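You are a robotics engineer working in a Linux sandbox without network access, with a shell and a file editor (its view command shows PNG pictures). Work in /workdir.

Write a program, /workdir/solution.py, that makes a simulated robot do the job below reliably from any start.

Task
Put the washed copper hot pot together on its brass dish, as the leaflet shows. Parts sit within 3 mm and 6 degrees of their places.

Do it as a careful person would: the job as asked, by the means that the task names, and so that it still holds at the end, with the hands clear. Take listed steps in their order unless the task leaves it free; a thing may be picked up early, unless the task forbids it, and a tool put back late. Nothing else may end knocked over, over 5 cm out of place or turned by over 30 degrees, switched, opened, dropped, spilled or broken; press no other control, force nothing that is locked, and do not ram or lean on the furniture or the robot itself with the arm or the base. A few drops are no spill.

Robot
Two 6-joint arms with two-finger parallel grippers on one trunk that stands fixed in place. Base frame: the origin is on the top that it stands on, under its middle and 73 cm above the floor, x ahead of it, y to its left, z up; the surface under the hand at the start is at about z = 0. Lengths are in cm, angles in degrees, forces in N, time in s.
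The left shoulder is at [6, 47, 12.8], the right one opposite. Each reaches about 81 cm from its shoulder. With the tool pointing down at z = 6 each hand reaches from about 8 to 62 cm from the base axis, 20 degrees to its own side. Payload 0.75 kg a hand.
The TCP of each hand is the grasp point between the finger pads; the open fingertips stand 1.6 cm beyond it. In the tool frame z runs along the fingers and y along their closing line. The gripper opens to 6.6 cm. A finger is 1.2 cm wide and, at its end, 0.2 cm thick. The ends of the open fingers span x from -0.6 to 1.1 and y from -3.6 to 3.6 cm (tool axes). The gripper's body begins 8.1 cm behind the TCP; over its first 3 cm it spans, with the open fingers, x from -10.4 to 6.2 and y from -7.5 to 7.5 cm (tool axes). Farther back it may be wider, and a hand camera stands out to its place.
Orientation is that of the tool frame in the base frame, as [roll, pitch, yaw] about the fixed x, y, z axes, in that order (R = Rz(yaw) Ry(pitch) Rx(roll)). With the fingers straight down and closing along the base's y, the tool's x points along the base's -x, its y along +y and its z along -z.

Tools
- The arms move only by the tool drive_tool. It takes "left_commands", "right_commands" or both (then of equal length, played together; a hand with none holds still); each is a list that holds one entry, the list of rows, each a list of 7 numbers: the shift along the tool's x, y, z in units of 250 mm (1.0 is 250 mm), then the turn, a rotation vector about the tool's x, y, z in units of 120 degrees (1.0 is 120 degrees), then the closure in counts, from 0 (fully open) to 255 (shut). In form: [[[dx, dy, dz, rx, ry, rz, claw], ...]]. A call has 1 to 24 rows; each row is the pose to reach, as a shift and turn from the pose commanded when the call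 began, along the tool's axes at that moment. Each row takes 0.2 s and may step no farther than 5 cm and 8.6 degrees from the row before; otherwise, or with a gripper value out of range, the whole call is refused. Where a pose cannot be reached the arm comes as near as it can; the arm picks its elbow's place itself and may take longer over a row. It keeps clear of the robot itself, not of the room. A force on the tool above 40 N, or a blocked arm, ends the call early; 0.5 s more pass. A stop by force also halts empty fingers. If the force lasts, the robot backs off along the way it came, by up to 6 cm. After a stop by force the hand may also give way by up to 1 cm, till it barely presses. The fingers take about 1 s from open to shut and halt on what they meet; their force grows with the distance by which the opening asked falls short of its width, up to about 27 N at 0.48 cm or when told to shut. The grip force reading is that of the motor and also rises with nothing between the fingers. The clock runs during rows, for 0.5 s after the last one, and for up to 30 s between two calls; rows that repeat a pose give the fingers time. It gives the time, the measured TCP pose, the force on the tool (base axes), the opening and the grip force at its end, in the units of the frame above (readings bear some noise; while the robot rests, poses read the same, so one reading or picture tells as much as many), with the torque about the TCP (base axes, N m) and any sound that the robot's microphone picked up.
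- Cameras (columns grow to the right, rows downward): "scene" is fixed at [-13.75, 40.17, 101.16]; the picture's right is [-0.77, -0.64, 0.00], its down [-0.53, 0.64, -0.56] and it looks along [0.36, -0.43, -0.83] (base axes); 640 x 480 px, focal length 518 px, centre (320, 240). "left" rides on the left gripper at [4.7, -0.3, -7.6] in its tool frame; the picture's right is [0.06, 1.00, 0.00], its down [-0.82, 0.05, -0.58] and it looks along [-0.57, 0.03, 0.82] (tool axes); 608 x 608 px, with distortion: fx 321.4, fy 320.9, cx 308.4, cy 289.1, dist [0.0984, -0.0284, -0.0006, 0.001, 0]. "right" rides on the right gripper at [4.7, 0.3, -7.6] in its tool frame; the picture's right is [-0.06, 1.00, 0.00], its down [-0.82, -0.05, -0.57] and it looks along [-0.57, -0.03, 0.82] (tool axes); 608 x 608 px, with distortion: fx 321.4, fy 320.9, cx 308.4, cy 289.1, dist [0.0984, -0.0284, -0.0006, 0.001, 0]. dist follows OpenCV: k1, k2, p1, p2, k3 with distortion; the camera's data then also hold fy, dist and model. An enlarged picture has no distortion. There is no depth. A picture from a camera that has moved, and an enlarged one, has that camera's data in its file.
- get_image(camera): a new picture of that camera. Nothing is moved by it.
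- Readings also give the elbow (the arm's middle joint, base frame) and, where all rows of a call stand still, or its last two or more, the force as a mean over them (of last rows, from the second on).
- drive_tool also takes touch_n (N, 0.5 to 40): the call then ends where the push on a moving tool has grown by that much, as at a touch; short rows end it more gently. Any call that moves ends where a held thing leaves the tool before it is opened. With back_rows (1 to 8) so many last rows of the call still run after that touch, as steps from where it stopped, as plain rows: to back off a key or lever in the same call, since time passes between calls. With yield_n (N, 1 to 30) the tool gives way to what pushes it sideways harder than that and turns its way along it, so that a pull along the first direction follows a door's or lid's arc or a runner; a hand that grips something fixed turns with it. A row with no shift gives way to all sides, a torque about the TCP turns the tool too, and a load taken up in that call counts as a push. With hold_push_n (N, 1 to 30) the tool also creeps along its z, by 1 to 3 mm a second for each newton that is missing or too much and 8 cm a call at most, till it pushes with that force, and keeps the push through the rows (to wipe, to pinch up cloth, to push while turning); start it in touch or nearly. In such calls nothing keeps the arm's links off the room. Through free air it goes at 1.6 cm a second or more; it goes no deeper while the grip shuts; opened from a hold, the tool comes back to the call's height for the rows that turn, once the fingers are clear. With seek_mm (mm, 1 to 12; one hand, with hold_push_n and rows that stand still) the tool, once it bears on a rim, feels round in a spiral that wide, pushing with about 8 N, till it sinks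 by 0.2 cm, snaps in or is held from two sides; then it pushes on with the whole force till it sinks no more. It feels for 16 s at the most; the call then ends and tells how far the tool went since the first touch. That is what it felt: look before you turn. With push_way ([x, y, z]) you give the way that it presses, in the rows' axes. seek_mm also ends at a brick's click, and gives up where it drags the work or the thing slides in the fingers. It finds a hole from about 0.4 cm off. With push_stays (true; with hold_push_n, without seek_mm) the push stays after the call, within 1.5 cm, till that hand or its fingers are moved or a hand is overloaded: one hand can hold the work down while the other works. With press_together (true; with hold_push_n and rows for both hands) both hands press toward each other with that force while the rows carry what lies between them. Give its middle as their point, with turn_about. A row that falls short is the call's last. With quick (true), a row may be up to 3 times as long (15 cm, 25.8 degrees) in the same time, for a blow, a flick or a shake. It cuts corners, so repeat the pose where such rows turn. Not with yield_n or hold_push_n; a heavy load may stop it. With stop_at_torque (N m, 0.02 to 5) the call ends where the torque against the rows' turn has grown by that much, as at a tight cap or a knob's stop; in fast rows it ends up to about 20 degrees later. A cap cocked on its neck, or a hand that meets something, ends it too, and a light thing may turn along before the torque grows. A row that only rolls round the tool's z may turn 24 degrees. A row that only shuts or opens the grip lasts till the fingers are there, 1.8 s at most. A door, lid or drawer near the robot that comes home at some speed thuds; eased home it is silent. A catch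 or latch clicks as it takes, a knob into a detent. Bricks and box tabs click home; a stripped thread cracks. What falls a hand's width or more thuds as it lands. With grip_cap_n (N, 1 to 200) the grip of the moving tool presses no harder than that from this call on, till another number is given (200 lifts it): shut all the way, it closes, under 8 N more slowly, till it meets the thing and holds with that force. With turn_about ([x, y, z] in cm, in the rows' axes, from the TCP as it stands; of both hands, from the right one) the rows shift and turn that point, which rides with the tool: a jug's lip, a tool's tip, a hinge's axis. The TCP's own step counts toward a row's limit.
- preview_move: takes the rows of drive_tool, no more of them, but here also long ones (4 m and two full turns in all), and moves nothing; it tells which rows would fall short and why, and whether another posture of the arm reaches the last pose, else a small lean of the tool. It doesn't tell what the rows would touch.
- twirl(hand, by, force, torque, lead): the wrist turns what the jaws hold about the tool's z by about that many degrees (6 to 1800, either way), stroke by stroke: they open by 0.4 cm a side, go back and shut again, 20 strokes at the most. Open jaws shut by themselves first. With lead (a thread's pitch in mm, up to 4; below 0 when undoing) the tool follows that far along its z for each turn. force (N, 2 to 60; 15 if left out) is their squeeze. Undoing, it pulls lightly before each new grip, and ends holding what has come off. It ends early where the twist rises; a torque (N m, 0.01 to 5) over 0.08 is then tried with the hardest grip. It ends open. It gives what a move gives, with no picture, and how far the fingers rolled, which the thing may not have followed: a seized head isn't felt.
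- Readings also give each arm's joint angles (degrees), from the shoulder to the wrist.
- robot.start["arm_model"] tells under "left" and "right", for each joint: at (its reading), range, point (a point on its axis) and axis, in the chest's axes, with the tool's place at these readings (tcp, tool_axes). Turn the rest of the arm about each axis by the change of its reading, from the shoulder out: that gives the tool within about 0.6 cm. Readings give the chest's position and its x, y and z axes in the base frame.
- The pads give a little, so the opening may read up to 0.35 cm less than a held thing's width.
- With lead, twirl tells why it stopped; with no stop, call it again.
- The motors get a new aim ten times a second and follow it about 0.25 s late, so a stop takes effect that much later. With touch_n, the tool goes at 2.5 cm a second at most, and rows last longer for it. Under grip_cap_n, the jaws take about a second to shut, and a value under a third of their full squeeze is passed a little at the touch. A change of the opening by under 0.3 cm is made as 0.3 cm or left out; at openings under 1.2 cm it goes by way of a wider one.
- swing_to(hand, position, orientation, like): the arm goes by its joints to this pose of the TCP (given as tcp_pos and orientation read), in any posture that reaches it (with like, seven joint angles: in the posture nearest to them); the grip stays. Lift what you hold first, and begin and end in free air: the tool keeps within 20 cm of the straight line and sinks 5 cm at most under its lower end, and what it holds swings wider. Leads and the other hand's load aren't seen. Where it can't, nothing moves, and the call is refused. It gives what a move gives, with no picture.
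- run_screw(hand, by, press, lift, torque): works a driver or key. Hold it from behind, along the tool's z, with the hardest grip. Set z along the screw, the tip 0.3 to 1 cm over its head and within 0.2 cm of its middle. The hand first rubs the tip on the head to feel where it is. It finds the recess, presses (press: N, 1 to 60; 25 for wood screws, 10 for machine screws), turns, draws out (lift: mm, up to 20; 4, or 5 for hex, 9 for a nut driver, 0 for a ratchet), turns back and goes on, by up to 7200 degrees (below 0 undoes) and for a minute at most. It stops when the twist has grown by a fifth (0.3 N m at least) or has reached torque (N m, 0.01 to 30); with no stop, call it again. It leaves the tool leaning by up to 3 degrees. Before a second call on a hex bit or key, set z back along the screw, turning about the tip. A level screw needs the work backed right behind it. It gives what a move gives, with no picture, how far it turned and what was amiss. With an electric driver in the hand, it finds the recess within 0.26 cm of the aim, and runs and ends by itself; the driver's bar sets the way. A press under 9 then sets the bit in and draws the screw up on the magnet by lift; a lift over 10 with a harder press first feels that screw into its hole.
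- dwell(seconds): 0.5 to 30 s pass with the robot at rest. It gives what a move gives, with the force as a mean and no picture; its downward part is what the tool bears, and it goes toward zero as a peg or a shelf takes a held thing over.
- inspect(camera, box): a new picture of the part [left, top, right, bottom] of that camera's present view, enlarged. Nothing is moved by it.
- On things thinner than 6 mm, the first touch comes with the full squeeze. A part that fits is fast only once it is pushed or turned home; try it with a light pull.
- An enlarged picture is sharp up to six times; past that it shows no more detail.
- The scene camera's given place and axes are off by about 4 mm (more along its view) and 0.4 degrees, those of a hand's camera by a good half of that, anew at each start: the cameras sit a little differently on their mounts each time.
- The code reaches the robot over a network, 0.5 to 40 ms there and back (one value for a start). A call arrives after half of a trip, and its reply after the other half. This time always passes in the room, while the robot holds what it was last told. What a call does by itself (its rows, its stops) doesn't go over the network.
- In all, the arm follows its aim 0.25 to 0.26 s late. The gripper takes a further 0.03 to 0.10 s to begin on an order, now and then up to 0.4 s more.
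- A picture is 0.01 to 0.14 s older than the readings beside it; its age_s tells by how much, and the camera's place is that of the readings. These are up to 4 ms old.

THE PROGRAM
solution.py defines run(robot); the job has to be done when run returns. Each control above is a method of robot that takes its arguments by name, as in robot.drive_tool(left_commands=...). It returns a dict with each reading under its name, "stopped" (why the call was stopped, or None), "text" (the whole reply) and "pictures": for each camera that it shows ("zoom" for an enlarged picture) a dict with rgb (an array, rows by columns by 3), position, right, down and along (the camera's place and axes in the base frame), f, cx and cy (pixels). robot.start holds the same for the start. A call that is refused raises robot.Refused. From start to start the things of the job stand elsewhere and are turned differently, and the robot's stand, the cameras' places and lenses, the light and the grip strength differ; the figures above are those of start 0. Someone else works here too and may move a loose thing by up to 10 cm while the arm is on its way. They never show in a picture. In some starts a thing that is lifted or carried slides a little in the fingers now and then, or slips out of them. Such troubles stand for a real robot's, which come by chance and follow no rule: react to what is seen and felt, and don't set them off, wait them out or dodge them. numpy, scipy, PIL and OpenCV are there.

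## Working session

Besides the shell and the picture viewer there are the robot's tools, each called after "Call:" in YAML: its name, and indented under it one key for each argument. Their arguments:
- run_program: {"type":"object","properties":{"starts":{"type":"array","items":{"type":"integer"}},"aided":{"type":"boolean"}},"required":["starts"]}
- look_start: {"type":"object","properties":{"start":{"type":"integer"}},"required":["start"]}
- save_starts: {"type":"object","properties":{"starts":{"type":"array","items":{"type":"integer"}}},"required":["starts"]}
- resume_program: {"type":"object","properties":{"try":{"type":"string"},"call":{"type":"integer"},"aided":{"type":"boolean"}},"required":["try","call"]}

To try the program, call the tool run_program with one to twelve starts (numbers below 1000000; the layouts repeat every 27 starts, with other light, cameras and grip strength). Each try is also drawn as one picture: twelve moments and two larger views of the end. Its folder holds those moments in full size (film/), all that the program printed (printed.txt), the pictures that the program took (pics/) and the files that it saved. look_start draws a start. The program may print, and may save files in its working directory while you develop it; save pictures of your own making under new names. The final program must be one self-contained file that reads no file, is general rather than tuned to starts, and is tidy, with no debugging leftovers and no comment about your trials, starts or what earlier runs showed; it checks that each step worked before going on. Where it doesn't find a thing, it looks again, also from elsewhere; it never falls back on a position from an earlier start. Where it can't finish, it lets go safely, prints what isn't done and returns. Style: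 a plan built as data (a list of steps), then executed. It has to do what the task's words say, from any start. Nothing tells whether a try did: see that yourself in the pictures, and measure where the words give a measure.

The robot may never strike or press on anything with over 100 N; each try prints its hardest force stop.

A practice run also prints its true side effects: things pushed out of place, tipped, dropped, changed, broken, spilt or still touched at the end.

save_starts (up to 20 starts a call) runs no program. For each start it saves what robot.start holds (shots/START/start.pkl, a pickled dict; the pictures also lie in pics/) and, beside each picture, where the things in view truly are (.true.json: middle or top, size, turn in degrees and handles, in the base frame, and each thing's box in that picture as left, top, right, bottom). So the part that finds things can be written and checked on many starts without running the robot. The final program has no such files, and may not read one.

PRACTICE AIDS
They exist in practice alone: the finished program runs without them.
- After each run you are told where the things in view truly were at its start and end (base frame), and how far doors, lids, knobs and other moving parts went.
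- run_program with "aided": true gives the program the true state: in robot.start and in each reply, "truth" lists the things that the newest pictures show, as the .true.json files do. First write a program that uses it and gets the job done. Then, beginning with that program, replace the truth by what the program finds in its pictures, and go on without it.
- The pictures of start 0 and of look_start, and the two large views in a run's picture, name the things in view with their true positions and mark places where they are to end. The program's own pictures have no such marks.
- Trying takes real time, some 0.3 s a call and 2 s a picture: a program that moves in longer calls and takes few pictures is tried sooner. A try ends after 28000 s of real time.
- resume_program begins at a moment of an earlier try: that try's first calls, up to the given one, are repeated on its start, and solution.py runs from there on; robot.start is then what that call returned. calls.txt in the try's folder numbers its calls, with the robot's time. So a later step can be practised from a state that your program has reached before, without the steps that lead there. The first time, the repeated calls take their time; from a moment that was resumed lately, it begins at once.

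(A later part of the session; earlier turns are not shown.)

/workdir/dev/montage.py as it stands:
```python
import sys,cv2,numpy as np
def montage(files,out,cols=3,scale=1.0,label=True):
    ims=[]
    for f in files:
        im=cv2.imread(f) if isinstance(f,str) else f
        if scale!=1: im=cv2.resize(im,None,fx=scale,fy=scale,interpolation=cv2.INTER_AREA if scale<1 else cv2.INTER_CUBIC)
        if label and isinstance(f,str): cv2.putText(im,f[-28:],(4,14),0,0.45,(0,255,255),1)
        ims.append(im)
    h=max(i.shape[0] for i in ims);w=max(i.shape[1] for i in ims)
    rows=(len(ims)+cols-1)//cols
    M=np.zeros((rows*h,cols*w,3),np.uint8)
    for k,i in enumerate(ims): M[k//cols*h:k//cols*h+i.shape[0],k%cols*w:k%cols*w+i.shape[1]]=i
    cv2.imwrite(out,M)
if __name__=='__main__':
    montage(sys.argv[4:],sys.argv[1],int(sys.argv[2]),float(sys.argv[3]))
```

```bash
cd /workdir; python3 - <<'E'
import pickle,numpy as np
for s in range(0,27,2):
    d=pickle.load(open(f'shots/{s}/start.pkl','rb'))
    p=d['pictures']
    m=d['arm_model']['right'];pt=np.array(m['point'])
    print(s,d['chest position'],d['chest axes'][0],p['scene']['f'],p['scene']['rgb'].shape,p['scene'].get('dist'),p['left']['f'],p['left']['cx'],p['left']['cy'],p['right']['f'],p['left']['rgb'].shape,pt[1],np.linalg.norm(pt[3]-pt[1]).round(2),np.linalg.norm(pt[5]-pt[3]).round(2),np.linalg.norm(pt[5]-m['tcp']).round(2))
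    import sys;sys.path.insert(0,'dev')
    from kin import *
    for h in('left','right'):
        T=tcp(d,h);c=p[h];print('    ',(T[:3,:3].T@(c['position']-T[:3,3])).round(2),(T[:3,:3].T@c['along']).round(3),(T[:3,:3].T@c['right']).round(3),end='')
    print()
E
cat > dev/arm.py <<'E'
import numpy as np, cv2
from scipy.spatial.transform import Rotation as Rot
def rv(v): return cv2.Rodrigues(np.asarray(v,float))[0]
def vr(R): return Rot.from_matrix(R).as_rotvec()
def about(k,deg): return rv(np.eye(3)[k]*np.radians(deg))
def pose(R=np.eye(3),p=(0,0,0)):
    T=np.eye(4);T[:3,:3]=R;T[:3,3]=p;return T
inv=np.linalg.inv; norm=np.linalg.norm
def tcp(r,h): return pose(Rot.from_euler('xyz',r[h+'_orientation'],degrees=True).as_matrix(),r[h+'_tcp_pos'])
C=np.array([[0,0,1.],[0,1,0],[-1,0,0]])
PLAY=np.array([.2,.85,.4,.14,.28,.15])
class Arm:
    def __init__(s,robot,h):
        s.robot=robot;s.h=h;st=robot.start;m=st['arm_model'][h];pt=np.array(m['point'])
        s.S=pt[1]+st['chest position'];s.L=[norm(pt[3]-pt[1]),norm(pt[5]-pt[3]),norm(pt[5]-m['tcp'])]
        s.cmd=tcp(st,h);s.r=st;s.claw=0;s.dir=np.zeros(6)
    def fk(s,q):
        A=about(2,q[0]);U=A@about(1,q[1]+11.31);F=A@about(1,q[1]+q[2]-90);R=F@about(0,q[3])@about(1,q[4])@about(0,q[5])
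        return pose(R@C,s.S+U[:,2]*s.L[0]+F[:,0]*s.L[1]+R[:,0]*s.L[2])
    def ik(s,T):
        w=T[:3,3]-T[:3,2]*s.L[2]-s.S;a,b=s.L[:2];d=norm(w)
        if d>a+b-.01: return None
        q0=np.degrees(np.arctan2(w[1],w[0]));tilt=np.degrees(np.arccos(w[2]/d))
        u=tilt-np.degrees(np.arccos((a*a+d*d-b*b)/(2*a*d)));f=tilt+np.degrees(np.arccos((b*b+d*d-a*a)/(2*b*d)))
        M=(about(2,q0)@about(1,f-90)).T@T[:3,:3]@C.T
        return np.array([q0,u-11.31,f-u+11.31,*np.degrees([np.arctan2(M[1,0],-M[2,0]),np.arccos(np.clip(M[0,0],-1,1)),np.arctan2(M[0,1],M[0,2])])])
    @property
    def T(s): return tcp(s.r,s.h)
    def drive(s,Ts,**kw):
        for i in range(0,len(Ts),24):
            rows=[]
            for T in Ts[i:i+24]:
                D=inv(s.cmd)@T;rows.append([*map(float,D[:3,3]/25),*map(float,np.degrees(vr(D[:3,:3]))/120),int(s.claw)])
            s.r=s.robot.drive_tool(**{s.h+'_commands':[rows]},**kw);s.cmd=T
            if s.r['stopped']: print('STOP',s.r['text']);return s.r
        return s.r
    def joints(s,q,v=1,**kw):
        q0=s.ik(s.cmd);Ts=[s.fk(q0+(q-q0)*k/20) for k in range(21)]
        n=int(np.ceil(max(1e-3,*[max(norm(a[:3,3]-b[:3,3])/3.5,np.degrees(norm(vr(a[:3,:3].T@b[:3,:3])))/7) for a,b in zip(Ts,Ts[1:])])*20/v))
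        s.dir=np.where(abs(q-q0)>PLAY,np.sign(q-q0),s.dir)
        return s.drive([s.fk(q0+(q-q0)*k/n) for k in range(1,n+1)],**kw)
    def line(s,T,step=2,**kw):
        A=s.cmd;w=vr(T[:3,:3]@A[:3,:3].T);n=int(max(1,np.ceil(norm(T[:3,3]-A[:3,3])/step),np.ceil(np.degrees(norm(w))/6)))
        dq=s.ik(T)-s.ik(A);s.dir=np.where(abs(dq)>PLAY,np.sign(dq),s.dir)
        return s.drive([pose(rv(w*k/n)@A[:3,:3],A[:3,3]+(T[:3,3]-A[:3,3])*k/n) for k in range(1,n+1)],**kw)
    def settle(s,T,tol=.06,n=10,log=False):
        q=s.ik(T)
        for i in range(n):
            e=s.T[:3,3]-T[:3,3]
            if log: print('   settle',i,e.round(2),(q-s.ik(s.T)).round(2))
            if norm(e[:2])<tol and abs(e[2])<2.5*tol: break
            dq=q-s.ik(s.T);mv=abs(dq)>[.05,.12,.12,.12,.15,.4]
            rev=mv&(np.sign(dq)!=s.dir);s.dir=np.where(mv,np.sign(dq),s.dir)
            s.drive([s.fk(s.ik(s.cmd)+dq*mv+rev*s.dir*PLAY*1.1)])
        return i
    def grip(s,claw,**kw):
        s.claw=claw;return s.drive([s.cmd],**kw)
    def down(s,p,lean=0,spin=0):
        a=np.degrees(np.arctan2(p[1]-s.S[1],p[0]-s.S[0]))
        return pose(about(2,a+spin)@about(1,90-lean)@C,p)
def proj(p,X):
    R=np.array([p['right'],p['down'],p['along']]);c=(np.asarray(X,float)-p['position'])@R.T
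    return c[...,:2]/c[...,2:]*p['f']+[p['cx'],p['cy']],c[...,2]
E
cat > solution.py <<'E'
import sys,time,pickle; sys.path.insert(0,'/workdir/dev')
from arm import *
np.set_printoptions(precision=2,suppress=True,linewidth=170)
def run(robot):
    L,R=Arm(robot,'left'),Arm(robot,'right')
    print(R.ik(R.T),robot.start['right_joint angles'],L.ik(L.T),robot.start['left_joint angles'])
    for a,sg in((L,1),(R,-1)):
        a.joints(np.array([a.ik(a.T)[0],-15,85,0,110,0.]))
        a.joints(np.array([sg*25,-15,85,0,110,0.]))
    r=robot.get_image(camera='scene');sc=r['pictures']['scene']
    out=[dict(pic=sc,truth=r['truth'],name='all')]
    for t in r['truth']:
        if 'board' in t['name'] or 'leaflet' in t['name']: continue
        uv,z=proj(sc,t['centre']);hw=max(norm(t['size'])*.55*sc['f']/z,40)
        box=[uv[0]-hw*4/3,uv[1]-hw,uv[0]+hw*4/3,uv[1]+hw]
        box=[float(np.clip(b,0,m)) for b,m in zip(box,(640,480,640,480))]
        out.append(dict(pic=robot.inspect(camera='scene',box=box)['pictures']['zoom'],truth=t,name=t['name']))
    pickle.dump(out,open('zooms.pkl','wb'))
E
```

```text
0 [0.01, 0.01, 12.81] [1.0, 0.0004, 0.0] 517.6 (480, 640, 3) None 321.4 308.4 289.1 321.4 (608, 608, 3) [  6. -47.   0.] 30.59 30.0 19.97
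     [ 4.65 -0.42 -7.47] [-0.575  0.034  0.817] [0.059 0.998 0.001]     [ 4.82  0.3  -7.65] [-0.574 -0.036  0.818] [-0.062  0.998  0.   ]
2 [-0.01, -0.01, 12.8] [1.0, 0.0, 0.0] 572.0 (480, 640, 3) None 321.4 308.4 289.1 321.4 (608, 608, 3) [  6. -47.   0.] 30.59 30.0 19.97
     [ 4.74 -0.37 -7.45] [-0.574  0.033  0.818] [0.06  0.998 0.001]     [ 4.77  0.3  -7.64] [-0.573 -0.035  0.819] [-0.06   0.998  0.001]
4 [0.01, -0.0, 12.82] [1.0, 0.0, 0.0] 659.4 (480, 640, 3) None 321.4 308.4 289.1 321.4 (608, 608, 3) [  6. -47.   0.] 30.59 30.0 19.97
     [ 4.64 -0.37 -7.48] [-0.575  0.034  0.818] [ 0.058  0.998 -0.001]     [ 4.81  0.25 -7.64] [-0.575 -0.034  0.817] [-0.061  0.998 -0.002]
6 [-0.0, 0.0, 12.8] [1.0, 0.0004, 0.0] 550.0 (480, 640, 3) None 321.4 308.4 289.1 321.4 (608, 608, 3) [  6. -47.   0.] 30.59 30.01 19.97
     [ 4.64 -0.21 -7.51] [-0.574  0.033  0.818] [0.059 0.998 0.001]     [ 4.72  0.22 -7.63] [-0.574 -0.035  0.818] [-0.06   0.998  0.001]
8 [-0.01, 0.01, 12.81] [1.0, 0.0, 0.0] 659.4 (480, 640, 3) None 321.4 308.4 289.1 321.4 (608, 608, 3) [  6. -47.   0.] 30.59 30.0 19.98
     [ 4.62 -0.19 -7.48] [-0.574  0.034  0.818] [0.061 0.998 0.001]     [ 4.67  0.17 -7.64] [-0.575 -0.035  0.817] [-0.058  0.998  0.001]
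10 [0.01, -0.01, 12.8] [1.0, 0.0004, 0.0] 636.2 (480, 640, 3) None 321.4 308.4 289.1 321.4 (608, 608, 3) [  6. -47.   0.] 30.58 30.0 19.97
     [ 4.78 -0.33 -7.49] [-0.575  0.035  0.817] [ 0.059  0.998 -0.002]     [ 4.7   0.36 -7.6 ] [-0.574 -0.034  0.818] [-0.061  0.998 -0.001]
12 [-0.0, -0.0, 12.78] [1.0, 0.0004, 0.0] 551.5 (480, 640, 3) None 321.4 308.4 289.1 321.4 (608, 608, 3) [  6. -47.   0.] 30.59 30.0 19.97
     [ 4.79 -0.23 -7.47] [-0.574  0.034  0.818] [0.059 0.998 0.   ]     [ 4.64  0.29 -7.64] [-0.574 -0.036  0.818] [-0.06   0.998  0.002]
14 [-0.01, 0.02, 12.8] [1.0, 0.0004, 0.0] 659.4 (480, 640, 3) None 321.4 308.4 289.1 321.4 (608, 608, 3) [  6. -47.   0.] 30.59 30.0 19.97
     [ 4.61 -0.37 -7.51] [-0.573  0.035  0.818] [ 0.06   0.998 -0.   ]     [ 4.81  0.27 -7.66] [-0.573 -0.033  0.819] [-0.059  0.998 -0.001]
16 [0.0, 0.01, 12.79] [1.0, 0.0, 0.0] 491.0 (480, 640, 3) None 321.4 308.4 289.1 321.4 (608, 608, 3) [  6. -47.   0.] 30.58 30.0 19.98
     [ 4.72 -0.38 -7.51] [-0.575  0.036  0.817] [ 0.062  0.998 -0.001]     [ 4.77  0.32 -7.62] [-0.576 -0.033  0.817] [-0.058  0.998 -0.001]
18 [-0.0, 0.01, 12.8] [1.0, 0.0004, 0.0] 519.0 (480, 640, 3) None 321.4 308.4 289.1 321.4 (608, 608, 3) [  6. -47.   0.] 30.59 30.0 19.98
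     [ 4.81 -0.22 -7.51] [-0.574  0.035  0.818] [ 0.06   0.998 -0.001]     [ 4.62  0.32 -7.65] [-0.575 -0.036  0.818] [-0.061  0.998  0.001]
20 [-0.01, 0.01, 12.8] [1.0, 0.0, 0.0] 585.4 (480, 640, 3) None 321.4 308.4 289.1 321.4 (608, 608, 3) [  6. -47.   0.] 30.59 30.01 19.97
     [ 4.68 -0.17 -7.51] [-0.574  0.035  0.818] [ 0.06   0.998 -0.   ]     [ 4.66  0.23 -7.62] [-0.574 -0.033  0.818] [-0.06   0.998 -0.001]
22 [0.01, 0.0, 12.82] [1.0, 0.0004, 0.0] 516.5 (480, 640, 3) None 321.4 308.4 289.1 321.4 (608, 608, 3) [  6. -47.   0.] 30.59 30.0 19.97
     [ 4.79 -0.3  -7.5 ] [-0.574  0.035  0.818] [ 0.06   0.998 -0.001]     [ 4.67  0.35 -7.62] [-0.575 -0.034  0.818] [-0.059  0.998 -0.   ]
24 [0.0, -0.01, 12.79] [1.0, 0.0, 0.0] 659.4 (480, 640, 3) None 321.4 308.4 289.1 321.4 (608, 608, 3) [  6. -47.   0.] 30.59 30.0 19.97
     [ 4.62 -0.23 -7.48] [-0.574  0.034  0.818] [0.06  0.998 0.   ]     [ 4.67  0.19 -7.64] [-0.574 -0.035  0.818] [-0.059  0.998  0.001]
26 [-0.01, 0.0, 12.8] [1.0, 0.0, 0.0] 659.4 (480, 640, 3) None 321.4 308.4 289.1 321.4 (608, 608, 3) [  6. -47.   0.] 30.59 30.0 19.98
     [ 4.71 -0.14 -7.47] [-0.574  0.033  0.818] [0.059 0.998 0.001]     [ 4.6   0.24 -7.65] [-0.573 -0.035  0.819] [-0.06   0.998  0.001]
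```

Call:
run_program:
  starts: [0,2,6,10,12,20]
  aided: true

```text
start 0: the program ran to its end; ended at 7 s after 14 calls; force stops 0; side effects: none; picture: runs/005_start0/film.png
truly, at the start (base frame, cm): brass dish middle [43.1, -15.2, 1.7], turned -90.0 degrees; ash pan middle [19.3, -2.8, 2.1], turned -56.0 degrees; charcoal grate middle [23.2, -29.6, 1.6], turned -54.0 degrees; copper pedestal middle [39.0, 0.8, 3.8], turned -48.0 degrees; copper pot middle [36.6, -50.9, 5.8], turned 1.0 degrees; half lid middle [49.8, 22.4, 2.3], turned 83.0 degrees; half lid middle [19.3, 22.4, 2.3], turned -163.0 degrees; chimney pipe middle [25.6, -18.6, 4.1], turned 153.0 degrees; damper middle [15.8, -62.5, 1.6], turned 100.0 degrees; white prep board middle [35.5, -14.1, 0.4], turned -89.0 degrees
truly, at the end (base frame, cm): brass dish middle [43.1, -15.2, 1.7], turned -90.0 degrees; ash pan middle [19.3, -2.8, 2.1], turned -56.0 degrees; charcoal grate middle [23.2, -29.6, 1.6], turned -54.0 degrees; copper pedestal middle [39.0, 0.8, 3.8], turned -48.0 degrees; copper pot middle [36.6, -50.9, 5.8], turned 1.0 degrees; half lid middle [49.8, 22.4, 2.3], turned 83.0 degrees; half lid middle [19.3, 22.4, 2.3], turned -163.0 degrees; chimney pipe middle [25.6, -18.6, 4.1], turned 153.0 degrees; damper middle [15.8, -62.5, 1.6], turned 100.0 degrees
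[ 27.2  -15.28  83.91  -0.04 111.95  27.19] [27.2, -15.2, 0.0, 83.8, 0.0, 112.1, 27.2] [-0.17 -3.91 99.35  0.2  85.36  0.11] [0.2, -3.8, 0.0, 99.2, -0.2, 85.4, -0.1]

start 2: the program ran to its end; ended at 10 s after 14 calls; force stops 0; side effects: none; picture: runs/005_start2/film.png
truly, at the start (base frame, cm): brass dish middle [43.8, -1.6, 1.7], turned 78.0 degrees; ash pan middle [18.0, 25.6, 2.1], turned 125.0 degrees; charcoal grate middle [24.8, 2.5, 1.6], turned 138.0 degrees; copper pedestal middle [42.8, 18.7, 3.8], turned -107.0 degrees; copper pot middle [42.0, -30.4, 5.8], turned 77.0 degrees; half lid middle [42.0, 35.2, 2.3], turned 40.0 degrees; half lid middle [27.2, 34.2, 2.3], turned -89.0 degrees; chimney pipe middle [19.2, -9.3, 4.1], turned -24.0 degrees; damper middle [16.8, -19.4, 2.1], turned 133.0 degrees; white prep board middle [35.1, -0.2, 0.4], turned -89.0 degrees; hot pot leaflet middle [66.9, -8.0, 13.3], turned -92.0 degrees
truly, at the end (base frame, cm): brass dish middle [43.8, -1.6, 1.7], turned 78.0 degrees; ash pan middle [18.0, 25.6, 2.1], turned 125.0 degrees; charcoal grate middle [24.8, 2.5, 1.6], turned 138.0 degrees; copper pedestal middle [42.8, 18.7, 3.8], turned -107.0 degrees; copper pot middle [42.0, -30.4, 5.8], turned 77.0 degrees; half lid middle [42.0, 35.2, 2.3], turned 40.0 degrees; half lid middle [27.2, 34.2, 2.3], turned -89.0 degrees; chimney pipe middle [19.2, -9.3, 4.1], turned -24.0 degrees; damper middle [16.8, -19.4, 2.1], turned 133.0 degrees
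[40.52  6.38 83.83 -0.01 90.72 40.21] [40.5, 6.4, 0.0, 83.8, 0.0, 90.8, 40.2] [-53.24  22.94  60.04   0.    98.02 -52.93] [53.3, 23.0, 0.0, 60.1, 0.0, 97.9, 52.9]

start 6: the program ran to its end; ended at 6 s after 14 calls; force stops 0; side effects: none; picture: runs/005_start6/film.png
truly, at the start (base frame, cm): brass dish middle [31.7, -21.5, 1.7], turned 123.0 degrees; ash pan middle [17.3, 1.1, 1.9], turned -170.0 degrees; charcoal grate middle [10.5, -21.5, 0.8], turned 126.0 degrees; copper pedestal middle [36.2, -1.0, 3.8], turned 96.0 degrees; copper pot middle [40.0, -46.5, 5.8], turned -90.0 degrees; half lid middle [49.0, 18.1, 2.3], turned -93.0 degrees; half lid middle [23.4, 17.0, 2.3], turned -171.0 degrees; chimney pipe middle [21.4, -48.0, 4.1], turned -90.0 degrees; damper middle [16.8, -59.8, 2.1], turned 40.0 degrees; white prep board middle [35.5, -21.0, 0.4], turned -90.0 degrees
truly, at the end (base frame, cm): brass dish middle [31.7, -21.5, 1.7], turned 123.0 degrees; ash pan middle [17.3, 1.1, 1.9], turned -170.0 degrees; charcoal grate middle [10.5, -21.5, 0.8], turned 126.0 degrees; copper pedestal middle [36.2, -1.0, 3.8], turned 96.0 degrees; copper pot middle [40.0, -46.5, 5.8], turned -90.0 degrees; half lid middle [49.0, 18.1, 2.3], turned -93.0 degrees; half lid middle [23.4, 17.0, 2.3], turned -171.0 degrees; chimney pipe middle [21.4, -48.0, 4.1], turned -90.0 degrees; damper middle [16.8, -59.8, 2.1], turned 40.0 degrees
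[ 23.13 -15.06  89.79  -0.08 105.84  23.1 ] [23.2, -15.0, 0.0, 89.7, -0.1, 105.9, 23.1] [-0.12 -3.91 99.29  0.2  85.42  0.06] [0.1, -3.8, 0.0, 99.2, -0.2, 85.5, -0.2]

start 10: the program ran to its end; ended at 10 s after 14 calls; force stops 0; side effects: none; picture: runs/005_start10/film.png
truly, at the start (base frame, cm): brass dish middle [34.6, 7.9, 1.7], turned 76.0 degrees; ash pan middle [21.9, 24.8, 2.1], turned -124.0 degrees; charcoal grate middle [19.8, -6.9, 1.6], turned 173.0 degrees; copper pedestal middle [46.6, 29.2, 3.8], turned -14.0 degrees; copper pot middle [39.3, -28.5, 5.8], turned 66.0 degrees; half lid middle [35.1, 50.4, 2.3], turned 24.0 degrees; half lid middle [23.8, 36.5, 2.3], turned -4.0 degrees; chimney pipe middle [12.8, -26.4, 3.7], turned -42.0 degrees; damper middle [17.4, -37.9, 2.1], turned -63.0 degrees; white prep board middle [33.4, 9.1, 0.4], turned -90.0 degrees; hot pot leaflet middle [64.2, 2.4, 13.3], turned -93.0 degrees
truly, at the end (base frame, cm): brass dish middle [34.6, 7.9, 1.7], turned 76.0 degrees; ash pan middle [21.9, 24.8, 2.1], turned -124.0 degrees; charcoal grate middle [19.8, -6.9, 1.6], turned 173.0 degrees; copper pedestal middle [46.6, 29.2, 3.8], turned -14.0 degrees; copper pot middle [39.3, -28.5, 5.8], turned 66.0 degrees; half lid middle [35.1, 50.4, 2.3], turned 24.0 degrees; half lid middle [23.8, 36.5, 2.3], turned -4.0 degrees; chimney pipe middle [12.8, -26.4, 3.7], turned -42.0 degrees; damper middle [17.4, -37.9, 2.1], turned -63.0 degrees
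[41.47  9.98 79.    0.02 91.8  41.16] [41.4, 10.1, 0.0, 78.9, 0.1, 91.9, 41.1] [-52.97  22.77  53.93  -0.05 104.21 -52.68] [53.0, 23.0, 0.0, 53.7, 0.0, 104.3, 52.7]

start 12: the program ran to its end; ended at 10 s after 14 calls; force stops 0; side effects: none; picture: runs/005_start12/film.png
truly, at the start (base frame, cm): brass dish middle [40.3, 9.9, 1.7], turned 156.0 degrees; ash pan middle [21.3, 16.0, 2.1], turned -153.0 degrees; charcoal grate middle [22.5, -31.9, 1.6], turned -44.0 degrees; copper pedestal middle [39.2, 27.2, 3.8], turned 1.0 degrees; copper pot middle [38.9, -28.3, 5.8], turned -90.0 degrees; half lid middle [42.1, 47.8, 2.3], turned -49.0 degrees; half lid middle [14.6, 30.5, 2.0], turned 95.0 degrees; chimney pipe middle [19.9, -18.3, 4.1], turned 88.0 degrees; damper middle [16.5, -9.7, 2.1], turned -114.0 degrees; white prep board middle [35.0, 6.7, 0.4], turned -89.0 degrees; hot pot leaflet middle [65.8, 3.9, 13.3], turned -91.0 degrees
truly, at the end (base frame, cm): brass dish middle [40.3, 9.9, 1.7], turned 156.0 degrees; ash pan middle [21.3, 16.0, 2.1], turned -153.0 degrees; charcoal grate middle [22.5, -31.9, 1.6], turned -44.0 degrees; copper pedestal middle [39.2, 27.2, 3.8], turned 1.0 degrees; copper pot middle [38.9, -28.3, 5.8], turned -90.0 degrees; half lid middle [42.1, 47.8, 2.3], turned -49.0 degrees; half lid middle [14.6, 30.5, 2.0], turned 95.0 degrees; chimney pipe middle [19.9, -18.3, 4.1], turned 88.0 degrees; damper middle [16.5, -9.7, 2.1], turned -114.0 degrees
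[50.22  6.14 78.2  -0.07 96.51 50.01] [50.2, 6.2, 0.0, 78.2, -0.1, 96.5, 49.9] [-52.44  19.53  60.44  -0.04 100.95 -52.15] [52.5, 19.7, 0.0, 60.3, 0.0, 101.0, 52.1]

start 20: the program ran to its end; ended at 5 s after 14 calls; force stops 0; side effects: none; picture: runs/005_start20/film.png
truly, at the start (base frame, cm): brass dish middle [42.6, -7.3, 1.7], turned -161.0 degrees; charcoal grate middle [26.5, -37.6, 1.6], turned 28.0 degrees; copper pedestal middle [47.5, 12.5, 3.8], turned 6.0 degrees; copper pot middle [42.5, -33.1, 5.8], turned -80.0 degrees; half lid middle [44.6, 29.0, 2.3], turned 105.0 degrees; half lid middle [17.2, 27.1, 2.1], turned 80.0 degrees; chimney pipe middle [15.3, -15.3, 3.3], turned 4.0 degrees; damper middle [4.4, -14.7, 1.6], turned 124.0 degrees
truly, at the end (base frame, cm): brass dish middle [42.6, -7.3, 1.7], turned -161.0 degrees; ash pan middle [19.7, 4.9, 2.1], turned 153.0 degrees; charcoal grate middle [26.5, -37.6, 1.6], turned 28.0 degrees; copper pedestal middle [47.5, 12.5, 3.8], turned 6.0 degrees; copper pot middle [42.5, -33.1, 5.8], turned -80.0 degrees; half lid middle [44.6, 29.0, 2.3], turned 105.0 degrees; half lid middle [17.2, 27.1, 2.1], turned 80.0 degrees; chimney pipe middle [15.3, -15.3, 3.3], turned 4.0 degrees; damper middle [4.4, -14.7, 1.6], turned 124.0 degrees
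[ 5.49 -1.82 82.81 -0.13 99.83  5.37] [5.5, -1.7, 0.0, 82.7, -0.1, 99.9, 5.3] [20.56  1.73 92.07  0.05 87.78 20.35] [-20.6, 1.9, 0.0, 91.9, -0.1, 87.9, -20.4]
```

```bash
cd /workdir; python3 - <<'E'
import pickle,sys,cv2,numpy as np
sys.path.insert(0,'dev')
from montage import montage
ims=[]
for s in (0,2,6,10,12,20):
    z=pickle.load(open(f'runs/005_start{s}/zooms.pkl','rb'))
    ims.append(z[0]['pic']['rgb'][:,:,::-1].copy())
montage(ims,'dev/m1.png',3,1)
ims=[]
for s,n in ((6,'copper pot'),(10,'copper pot'),(2,'copper pot'),(10,'damper'),(6,'damper'),(10,'chimney pipe'),(6,'ash pan'),(20,'half lid'),(6,'charcoal grate')):
    z=pickle.load(open(f'runs/005_start{s}/zooms.pkl','rb'))
    ims.append([x for x in z if x['name']==n][-1]['pic']['rgb'][:,:,::-1].copy())
montage(ims,'dev/m2.png',3,1)
E
```

```text
(no output)
```

View /workdir/dev/m1.png

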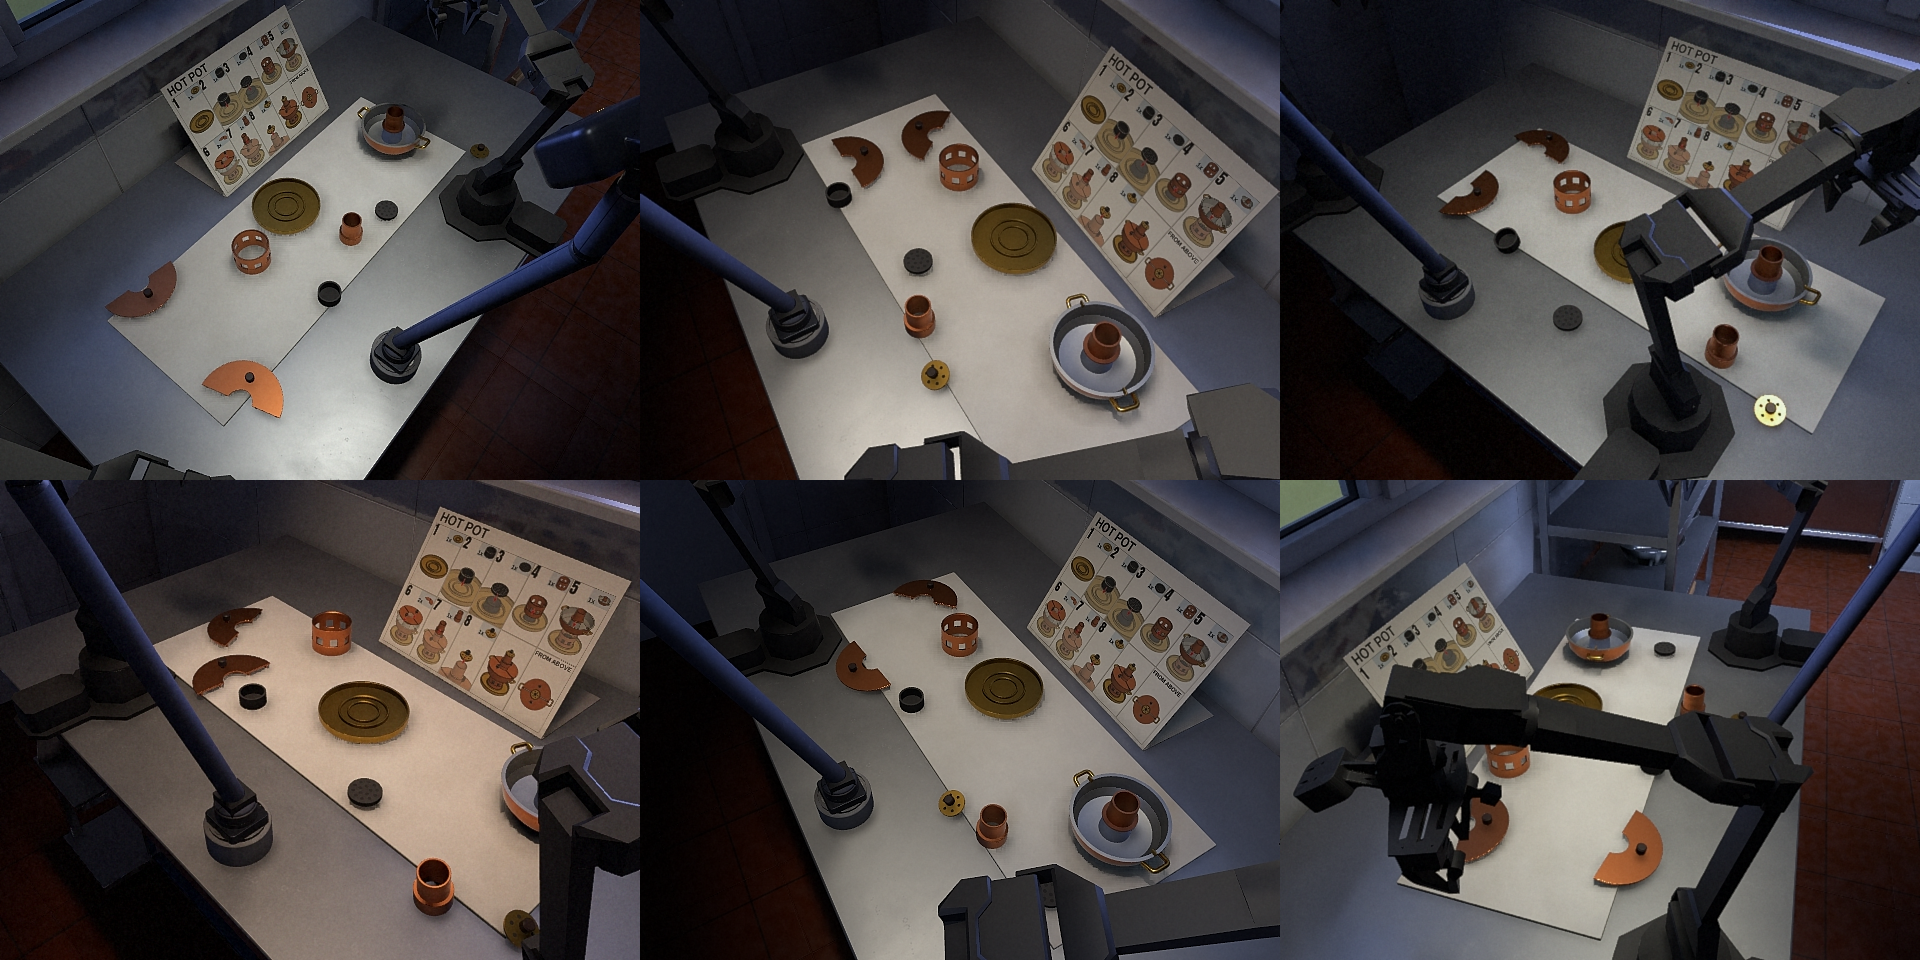

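View /workdir/dev/m2.png

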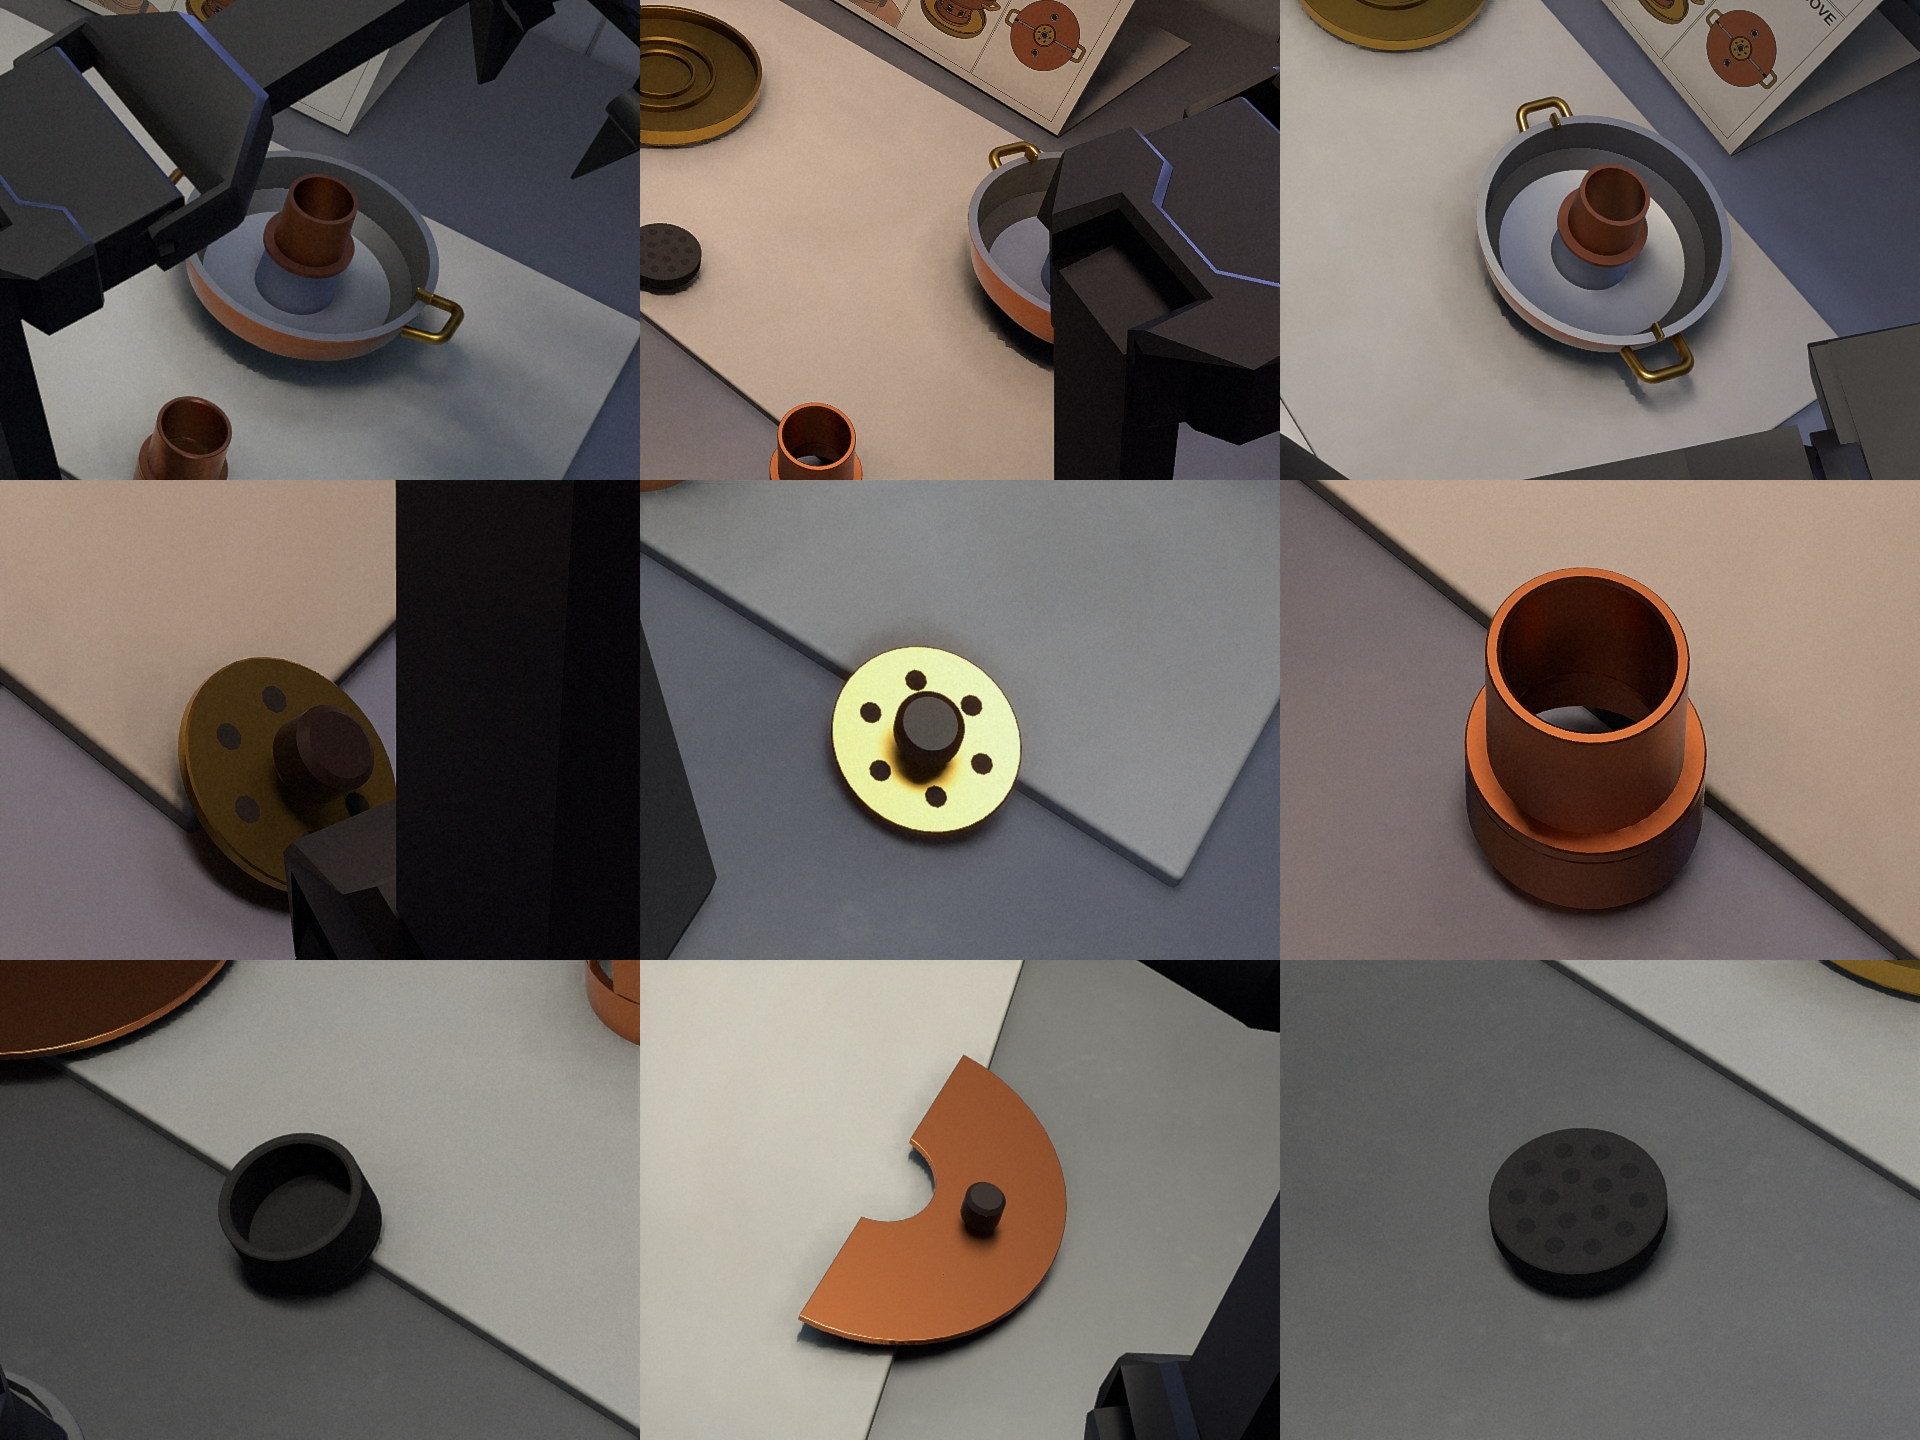

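```bash
cd /workdir; cat >> dev/arm.py <<'E'
def camof(p): return pose(np.array([p['right'],p['down'],p['along']]).T,p['position'])
def unit(v): return np.asarray(v,float)/norm(v)
def aim(arm,eye,target,vpx=0):
    mount=inv(tcp(arm.robot.start,arm.h))@camof(arm.robot.start['pictures'][arm.h])
    z=unit(np.subtract(target,eye));x=unit(np.cross([0,0,1],z));y=np.cross(z,x)
    T=pose(np.array([x,y,z]).T@about(0,vpx),eye)@inv(mount);T[:3,:3]=Rot.from_matrix(T[:3,:3]).as_matrix()
    return T
def zoom(arm,X,rad,cam=None):
    mount=inv(tcp(arm.robot.start,arm.h))@camof(arm.robot.start['pictures'][arm.h])
    c=inv(arm.T@mount)@[*X,1];uv=c[:2]/c[2]*321.4+[308,289];hw=rad/c[2]*321.4
    return arm.robot.inspect(camera=arm.h,box=[float(np.clip(b,0,608)) for b in(uv[0]-hw,uv[1]-hw,uv[0]+hw,uv[1]+hw)])['pictures']['zoom']
E
cat > solution.py <<'E'
import sys,time,pickle; sys.path.insert(0,'/workdir/dev')
from arm import *
np.set_printoptions(precision=2,suppress=True,linewidth=170)
def run(robot):
    L,R=Arm(robot,'left'),Arm(robot,'right')
    tr={}
    for t in robot.start['truth']: tr[t['name'].split()[-1]]=t
    out=[];log=open('log.txt','w')
    def keep(n,p,a): out.append((n,p,a.T)); cv2.imwrite(f'{len(out):02d}_{n}.png',p['rgb'][::-1,::-1,::-1])
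    def shot(a,n): keep(n,robot.get_image(camera=a.h)['pictures'][a.h],a)
    def home(a): a.joints(a.ik(a.down([28,np.sign(a.S[1])*36,27])))
    home(L);home(R)
    for n,a,dz,rad in(('pan',R,2.3,5),('grate',R,2.0,5),('pedestal',R,5.5,8),('pot',R,9,13),('pipe',R,5.8,7),('damper',R,3.0,5),('lid',L,2.9,11)):
        o=L if a is R else R;t=tr[n];p=np.array([*t['centre'][:2],t['foot_top_z'][0]+dz])
        if n=='lid': p[:2]+=0.9*np.array([-np.sin(np.radians(t['yaw'])),np.cos(np.radians(t['yaw']))])
        if n=='pedestal': p-=3.9*a.down(p)[:3,1]
        a.joints(a.ik(a.down([*p[:2],24])))
        a.line(a.down(p+[0,0,7]));a.settle(a.down(p+[0,0,7]),.1);shot(a,n+'_over')
        a.line(pose(a.cmd[:3,:3],a.cmd[:3,3]-[0,0,7]),1);k=a.settle(a.down(p),.1);shot(a,n+'_at')
        c=a.cmd.copy();r=a.grip(255);print(n,k,r[a.h+'_opening'],r[a.h+'_finger_force'],file=log);
        a.line(a.down([*p[:2],24]));shot(a,n+'_held')
        P=np.array([30,np.sign(a.S[1])*8,25]);a.joints(a.ik(a.down(P,15)))
        X=a.T[:3,3]-[0,0,dz*.7]
        if n=='pedestal': X+=3.9*a.T[:3,1]
        u=unit([*(o.S-X)[:2],0]);d=max(20,rad*2.2)
        for el in(-12,5,35):
            T=aim(o,X+d*(u*np.cos(np.radians(el))+[0,0,np.sin(np.radians(el))]),X,-22);q=o.ik(T);print(el,q,file=log)
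            o.joints(q);keep(f'{n}_side{el}',zoom(o,X,rad*1.15),o)
        print(a.r[a.h+'_opening'],a.r[a.h+'_wrist_force'],file=log)
        home(o);a.joints(a.ik(a.down([*p[:2],24])));a.line(pose(c[:3,:3],c[:3,3]+[0,0,3]));a.line(c,.5);a.grip(0);a.line(a.down([*p[:2],24]));home(a)
    pickle.dump(out,open('pics.pkl','wb'))
E
```

```text
(no output)
```

Call:
run_program:
  starts: [0]
  aided: true

```text
start 0: the program crashed; ended at 122 s after 64 calls; force stops 0; side effects: none; picture: runs/006_start0/film.png
truly, at the start (base frame, cm): brass dish middle [43.1, -15.2, 1.7], turned -90.0 degrees; ash pan middle [19.3, -2.8, 2.1], turned -56.0 degrees; charcoal grate middle [23.2, -29.6, 1.6], turned -54.0 degrees; copper pedestal middle [39.0, 0.8, 3.8], turned -48.0 degrees; copper pot middle [36.6, -50.9, 5.8], turned 1.0 degrees; half lid middle [49.8, 22.4, 2.3], turned 83.0 degrees; half lid middle [19.3, 22.4, 2.3], turned -163.0 degrees; chimney pipe middle [25.6, -18.6, 4.1], turned 153.0 degrees; damper middle [15.8, -62.5, 1.6], turned 100.0 degrees; white prep board middle [35.5, -14.1, 0.4], turned -89.0 degrees
truly, at the end (base frame, cm): brass dish middle [43.1, -15.2, 1.7], turned -90.0 degrees; ash pan middle [18.8, -2.7, 2.1], turned -54.0 degrees; charcoal grate middle [22.9, -29.4, 1.6], turned -58.0 degrees; copper pedestal middle [39.0, 0.8, 3.8], turned -48.0 degrees; copper pot middle [36.6, -50.9, 5.8], turned 1.0 degrees; half lid middle [49.8, 22.4, 2.3], turned 83.0 degrees; half lid middle [19.3, 22.4, 2.3], turned -163.0 degrees; chimney pipe middle [25.6, -18.6, 4.1], turned 153.0 degrees; damper middle [15.8, -62.5, 1.6], turned 100.0 degrees; white prep board middle [35.5, -14.1, 0.4], turned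 -89.0 degrees; hot pot leaflet middle [67.1, -29.2, 13.3], turned -89.0 degrees
Traceback (most recent call last):
  File "solution.py", line 17, in run
    a.joints(a.ik(a.down([*p[:2],24])))
    ~~~~~~~~^^^^^^^^^^^^^^^^^^^^^^^^^^^
  File "/workdir/dev/arm.py", line 38, in joints
    q0=s.ik(s.cmd);Ts=[s.fk(q0+(q-q0)*k/20) for k in range(21)]
                                ~^~~
TypeError: unsupported operand type(s) for -: 'NoneType' and 'float'
```

```bash
cd /workdir; sed -i 's/a.down(\[\*p\[:2\],24\])/a.down([*p[:2],22],ln)/g; s/a.down(p+\[0,0,7\])/a.down(p+[0,0,7],ln)/g; s/a.settle(a.down(p),/a.settle(a.down(p,ln),/; s/        if n==.lid.: p/        ln=18 if n=="pedestal" else 0\n&/' solution.py; cat runs/006_start0/log.txt
```

```text
pan 1 4.99 26.8
-12 [ -66.06   -1.31  132.47 -179.61   39.99 -176.9 ]
5 [ -66.07   -8.4   119.61 -175.86    3.05  179.34]
35 [-66.13   5.67  76.15  -0.13  56.34   3.61]
4.96 [7.9, 13.8, 4.4]
grate 0 5.49 26.4
-12 [ -66.05   -1.8   130.85 -179.6    37.88 -176.92]
5 [ -66.07   -8.17  117.56 -169.95    1.24  173.42]
35 [-66.13   6.9   72.81  -0.12  58.45   3.6 ]
5.46 [-6.8, -10.7, -6.3]
```

Call:
run_program:
  starts: [0]
  aided: true

```text
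start 0: the program crashed; ended at 314 s after 177 calls; force stops 0; side effects: pot damper is still touched; picture: runs/007_start0/film.png
truly, at the start (base frame, cm): brass dish middle [43.1, -15.2, 1.7], turned -90.0 degrees; ash pan middle [19.3, -2.8, 2.1], turned -56.0 degrees; charcoal grate middle [23.2, -29.6, 1.6], turned -54.0 degrees; copper pedestal middle [39.0, 0.8, 3.8], turned -48.0 degrees; copper pot middle [36.6, -50.9, 5.8], turned 1.0 degrees; half lid middle [49.8, 22.4, 2.3], turned 83.0 degrees; half lid middle [19.3, 22.4, 2.3], turned -163.0 degrees; chimney pipe middle [25.6, -18.6, 4.1], turned 153.0 degrees; damper middle [15.8, -62.5, 1.6], turned 100.0 degrees; white prep board middle [35.5, -14.1, 0.4], turned -89.0 degrees
truly, at the end (base frame, cm): brass dish middle [43.1, -15.2, 1.7], turned -90.0 degrees; ash pan middle [19.1, -2.3, 2.1], turned -53.0 degrees; charcoal grate middle [23.2, -29.0, 1.6], turned -61.0 degrees; copper pedestal middle [39.3, 1.5, 3.8], turned -55.0 degrees; copper pot middle [36.3, -50.8, 5.8], turned 2.0 degrees; half lid middle [49.8, 22.4, 2.3], turned 83.0 degrees; half lid middle [19.3, 22.4, 2.3], turned -163.0 degrees; chimney pipe middle [25.8, -18.0, 4.1], turned 153.0 degrees; damper middle [29.7, -8.2, 23.7], turned -143.0 degrees; white prep board middle [35.5, -14.1, 0.4], turned -89.0 degrees
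Traceback (most recent call last):
  File "solution.py", line 29, in run
    o.joints(q);keep(f'{n}_side{el}',zoom(o,X,rad*1.15),o)
                                     ~~~~^^^^^^^^^^^^^^
  File "/workdir/dev/arm.py", line 74, in zoom
    return arm.robot.inspect(camera=arm.h,box=[float(np.clip(b,0,608)) for b in(uv[0]-hw,uv[1]-hw,uv[0]+hw,uv[1]+hw)])['pictures']['zoom']
           ~~~~~~~~~~~~~~~~~^^^^^^^^^^^^^^^^^^^^^^^^^^^^^^^^^^^^^^^^^^^^^^^^^^^^^^^^^^^^^^^^^^^^^^^^^^^^^^^^^^^^^^^^^^
Refused: the box must be [left, top, right, bottom]
```

```bash
cd /workdir/runs/007_start0; cat log.txt; ls *.png | tr '\n' ' '; python3 ../../dev/montage.py ../../dev/m1.png 4 0.8 *side-12.png *side5.png
```

```text
pan 4 4.99 26.6
-12 [ -66.03   -1.64  132.32 -179.61   39.51 -176.91]
5 [ -66.05   -8.57  119.34 -175.17    2.62  178.64]
35 [-66.11   5.71  75.67  -0.12  56.78   3.61]
4.96 [9.0, 13.5, 5.8]
grate 4 5.49 26.8
-12 [ -66.18   -1.95  130.88 -179.6    37.77 -176.92]
5 [ -66.19   -8.28  117.55 -168.91    1.13  172.38]
35 [-66.26   6.85  72.77  -0.12  58.55   3.6 ]
5.42 [-6.4, -10.3, -5.6]
pedestal 1 0.4 26.6
-12 [ -68.18   -2.94  141.01 -179.61   46.91 -176.87]
5 [ -68.2   -12.73  129.09 -178.23    8.2  -178.27]
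35 [-68.28  -1.44  89.62  -0.15  49.98   3.65]
0.4 [8.5, 13.2, 4.4]
pot 3 4.59 26.9
-12 [ -66.59   -1.95  152.88 -179.57   59.77 -176.82]
5 [ -66.62  -21.39  139.86 -178.2    10.31 -178.26]
35 [-66.74  -7.88  91.58  -0.16  54.46   3.67]
4.59 [-7.1, -11.0, -11.4]
pipe 4 4.43 27.9
-12 [ -66.68    2.7   132.27 -179.65   43.8  -176.86]
5 [ -66.7    -5.6   120.52 -178.18    6.76 -178.34]
35 [-66.76   6.71  78.44  -0.13  53.01   3.61]
4.43 [-6.3, -10.4, -6.0]
damper 1 1.67 27.2
-12 [ -66.62   -0.72  131.23 -179.62   39.35 -176.9 ]
01_pan_over.png 02_pan_at.png 03_pan_held.png 04_pan_side-12.png 05_pan_side5.png 06_pan_side35.png 07_grate_over.png 08_grate_at.png 09_grate_held.png 10_grate_side-12.png 11_grate_side5.png 12_grate_side35.png 13_pedestal_over.png 14_pedestal_at.png 15_pedestal_held.png 16_pedestal_side-12.png 17_pedestal_side5.png 18_pedestal_side35.png 19_pot_over.png 20_pot_at.png 21_pot_held.png 22_pot_side-12.png 23_pot_side5.png 24_pot_side35.png 25_pipe_over.png 26_pipe_at.png 27_pipe_held.png 28_pipe_side-12.png 29_pipe_side5.png 30_pipe_side35.png 31_damper_over.png 32_damper_at.png 33_damper_held.png film.png 
```

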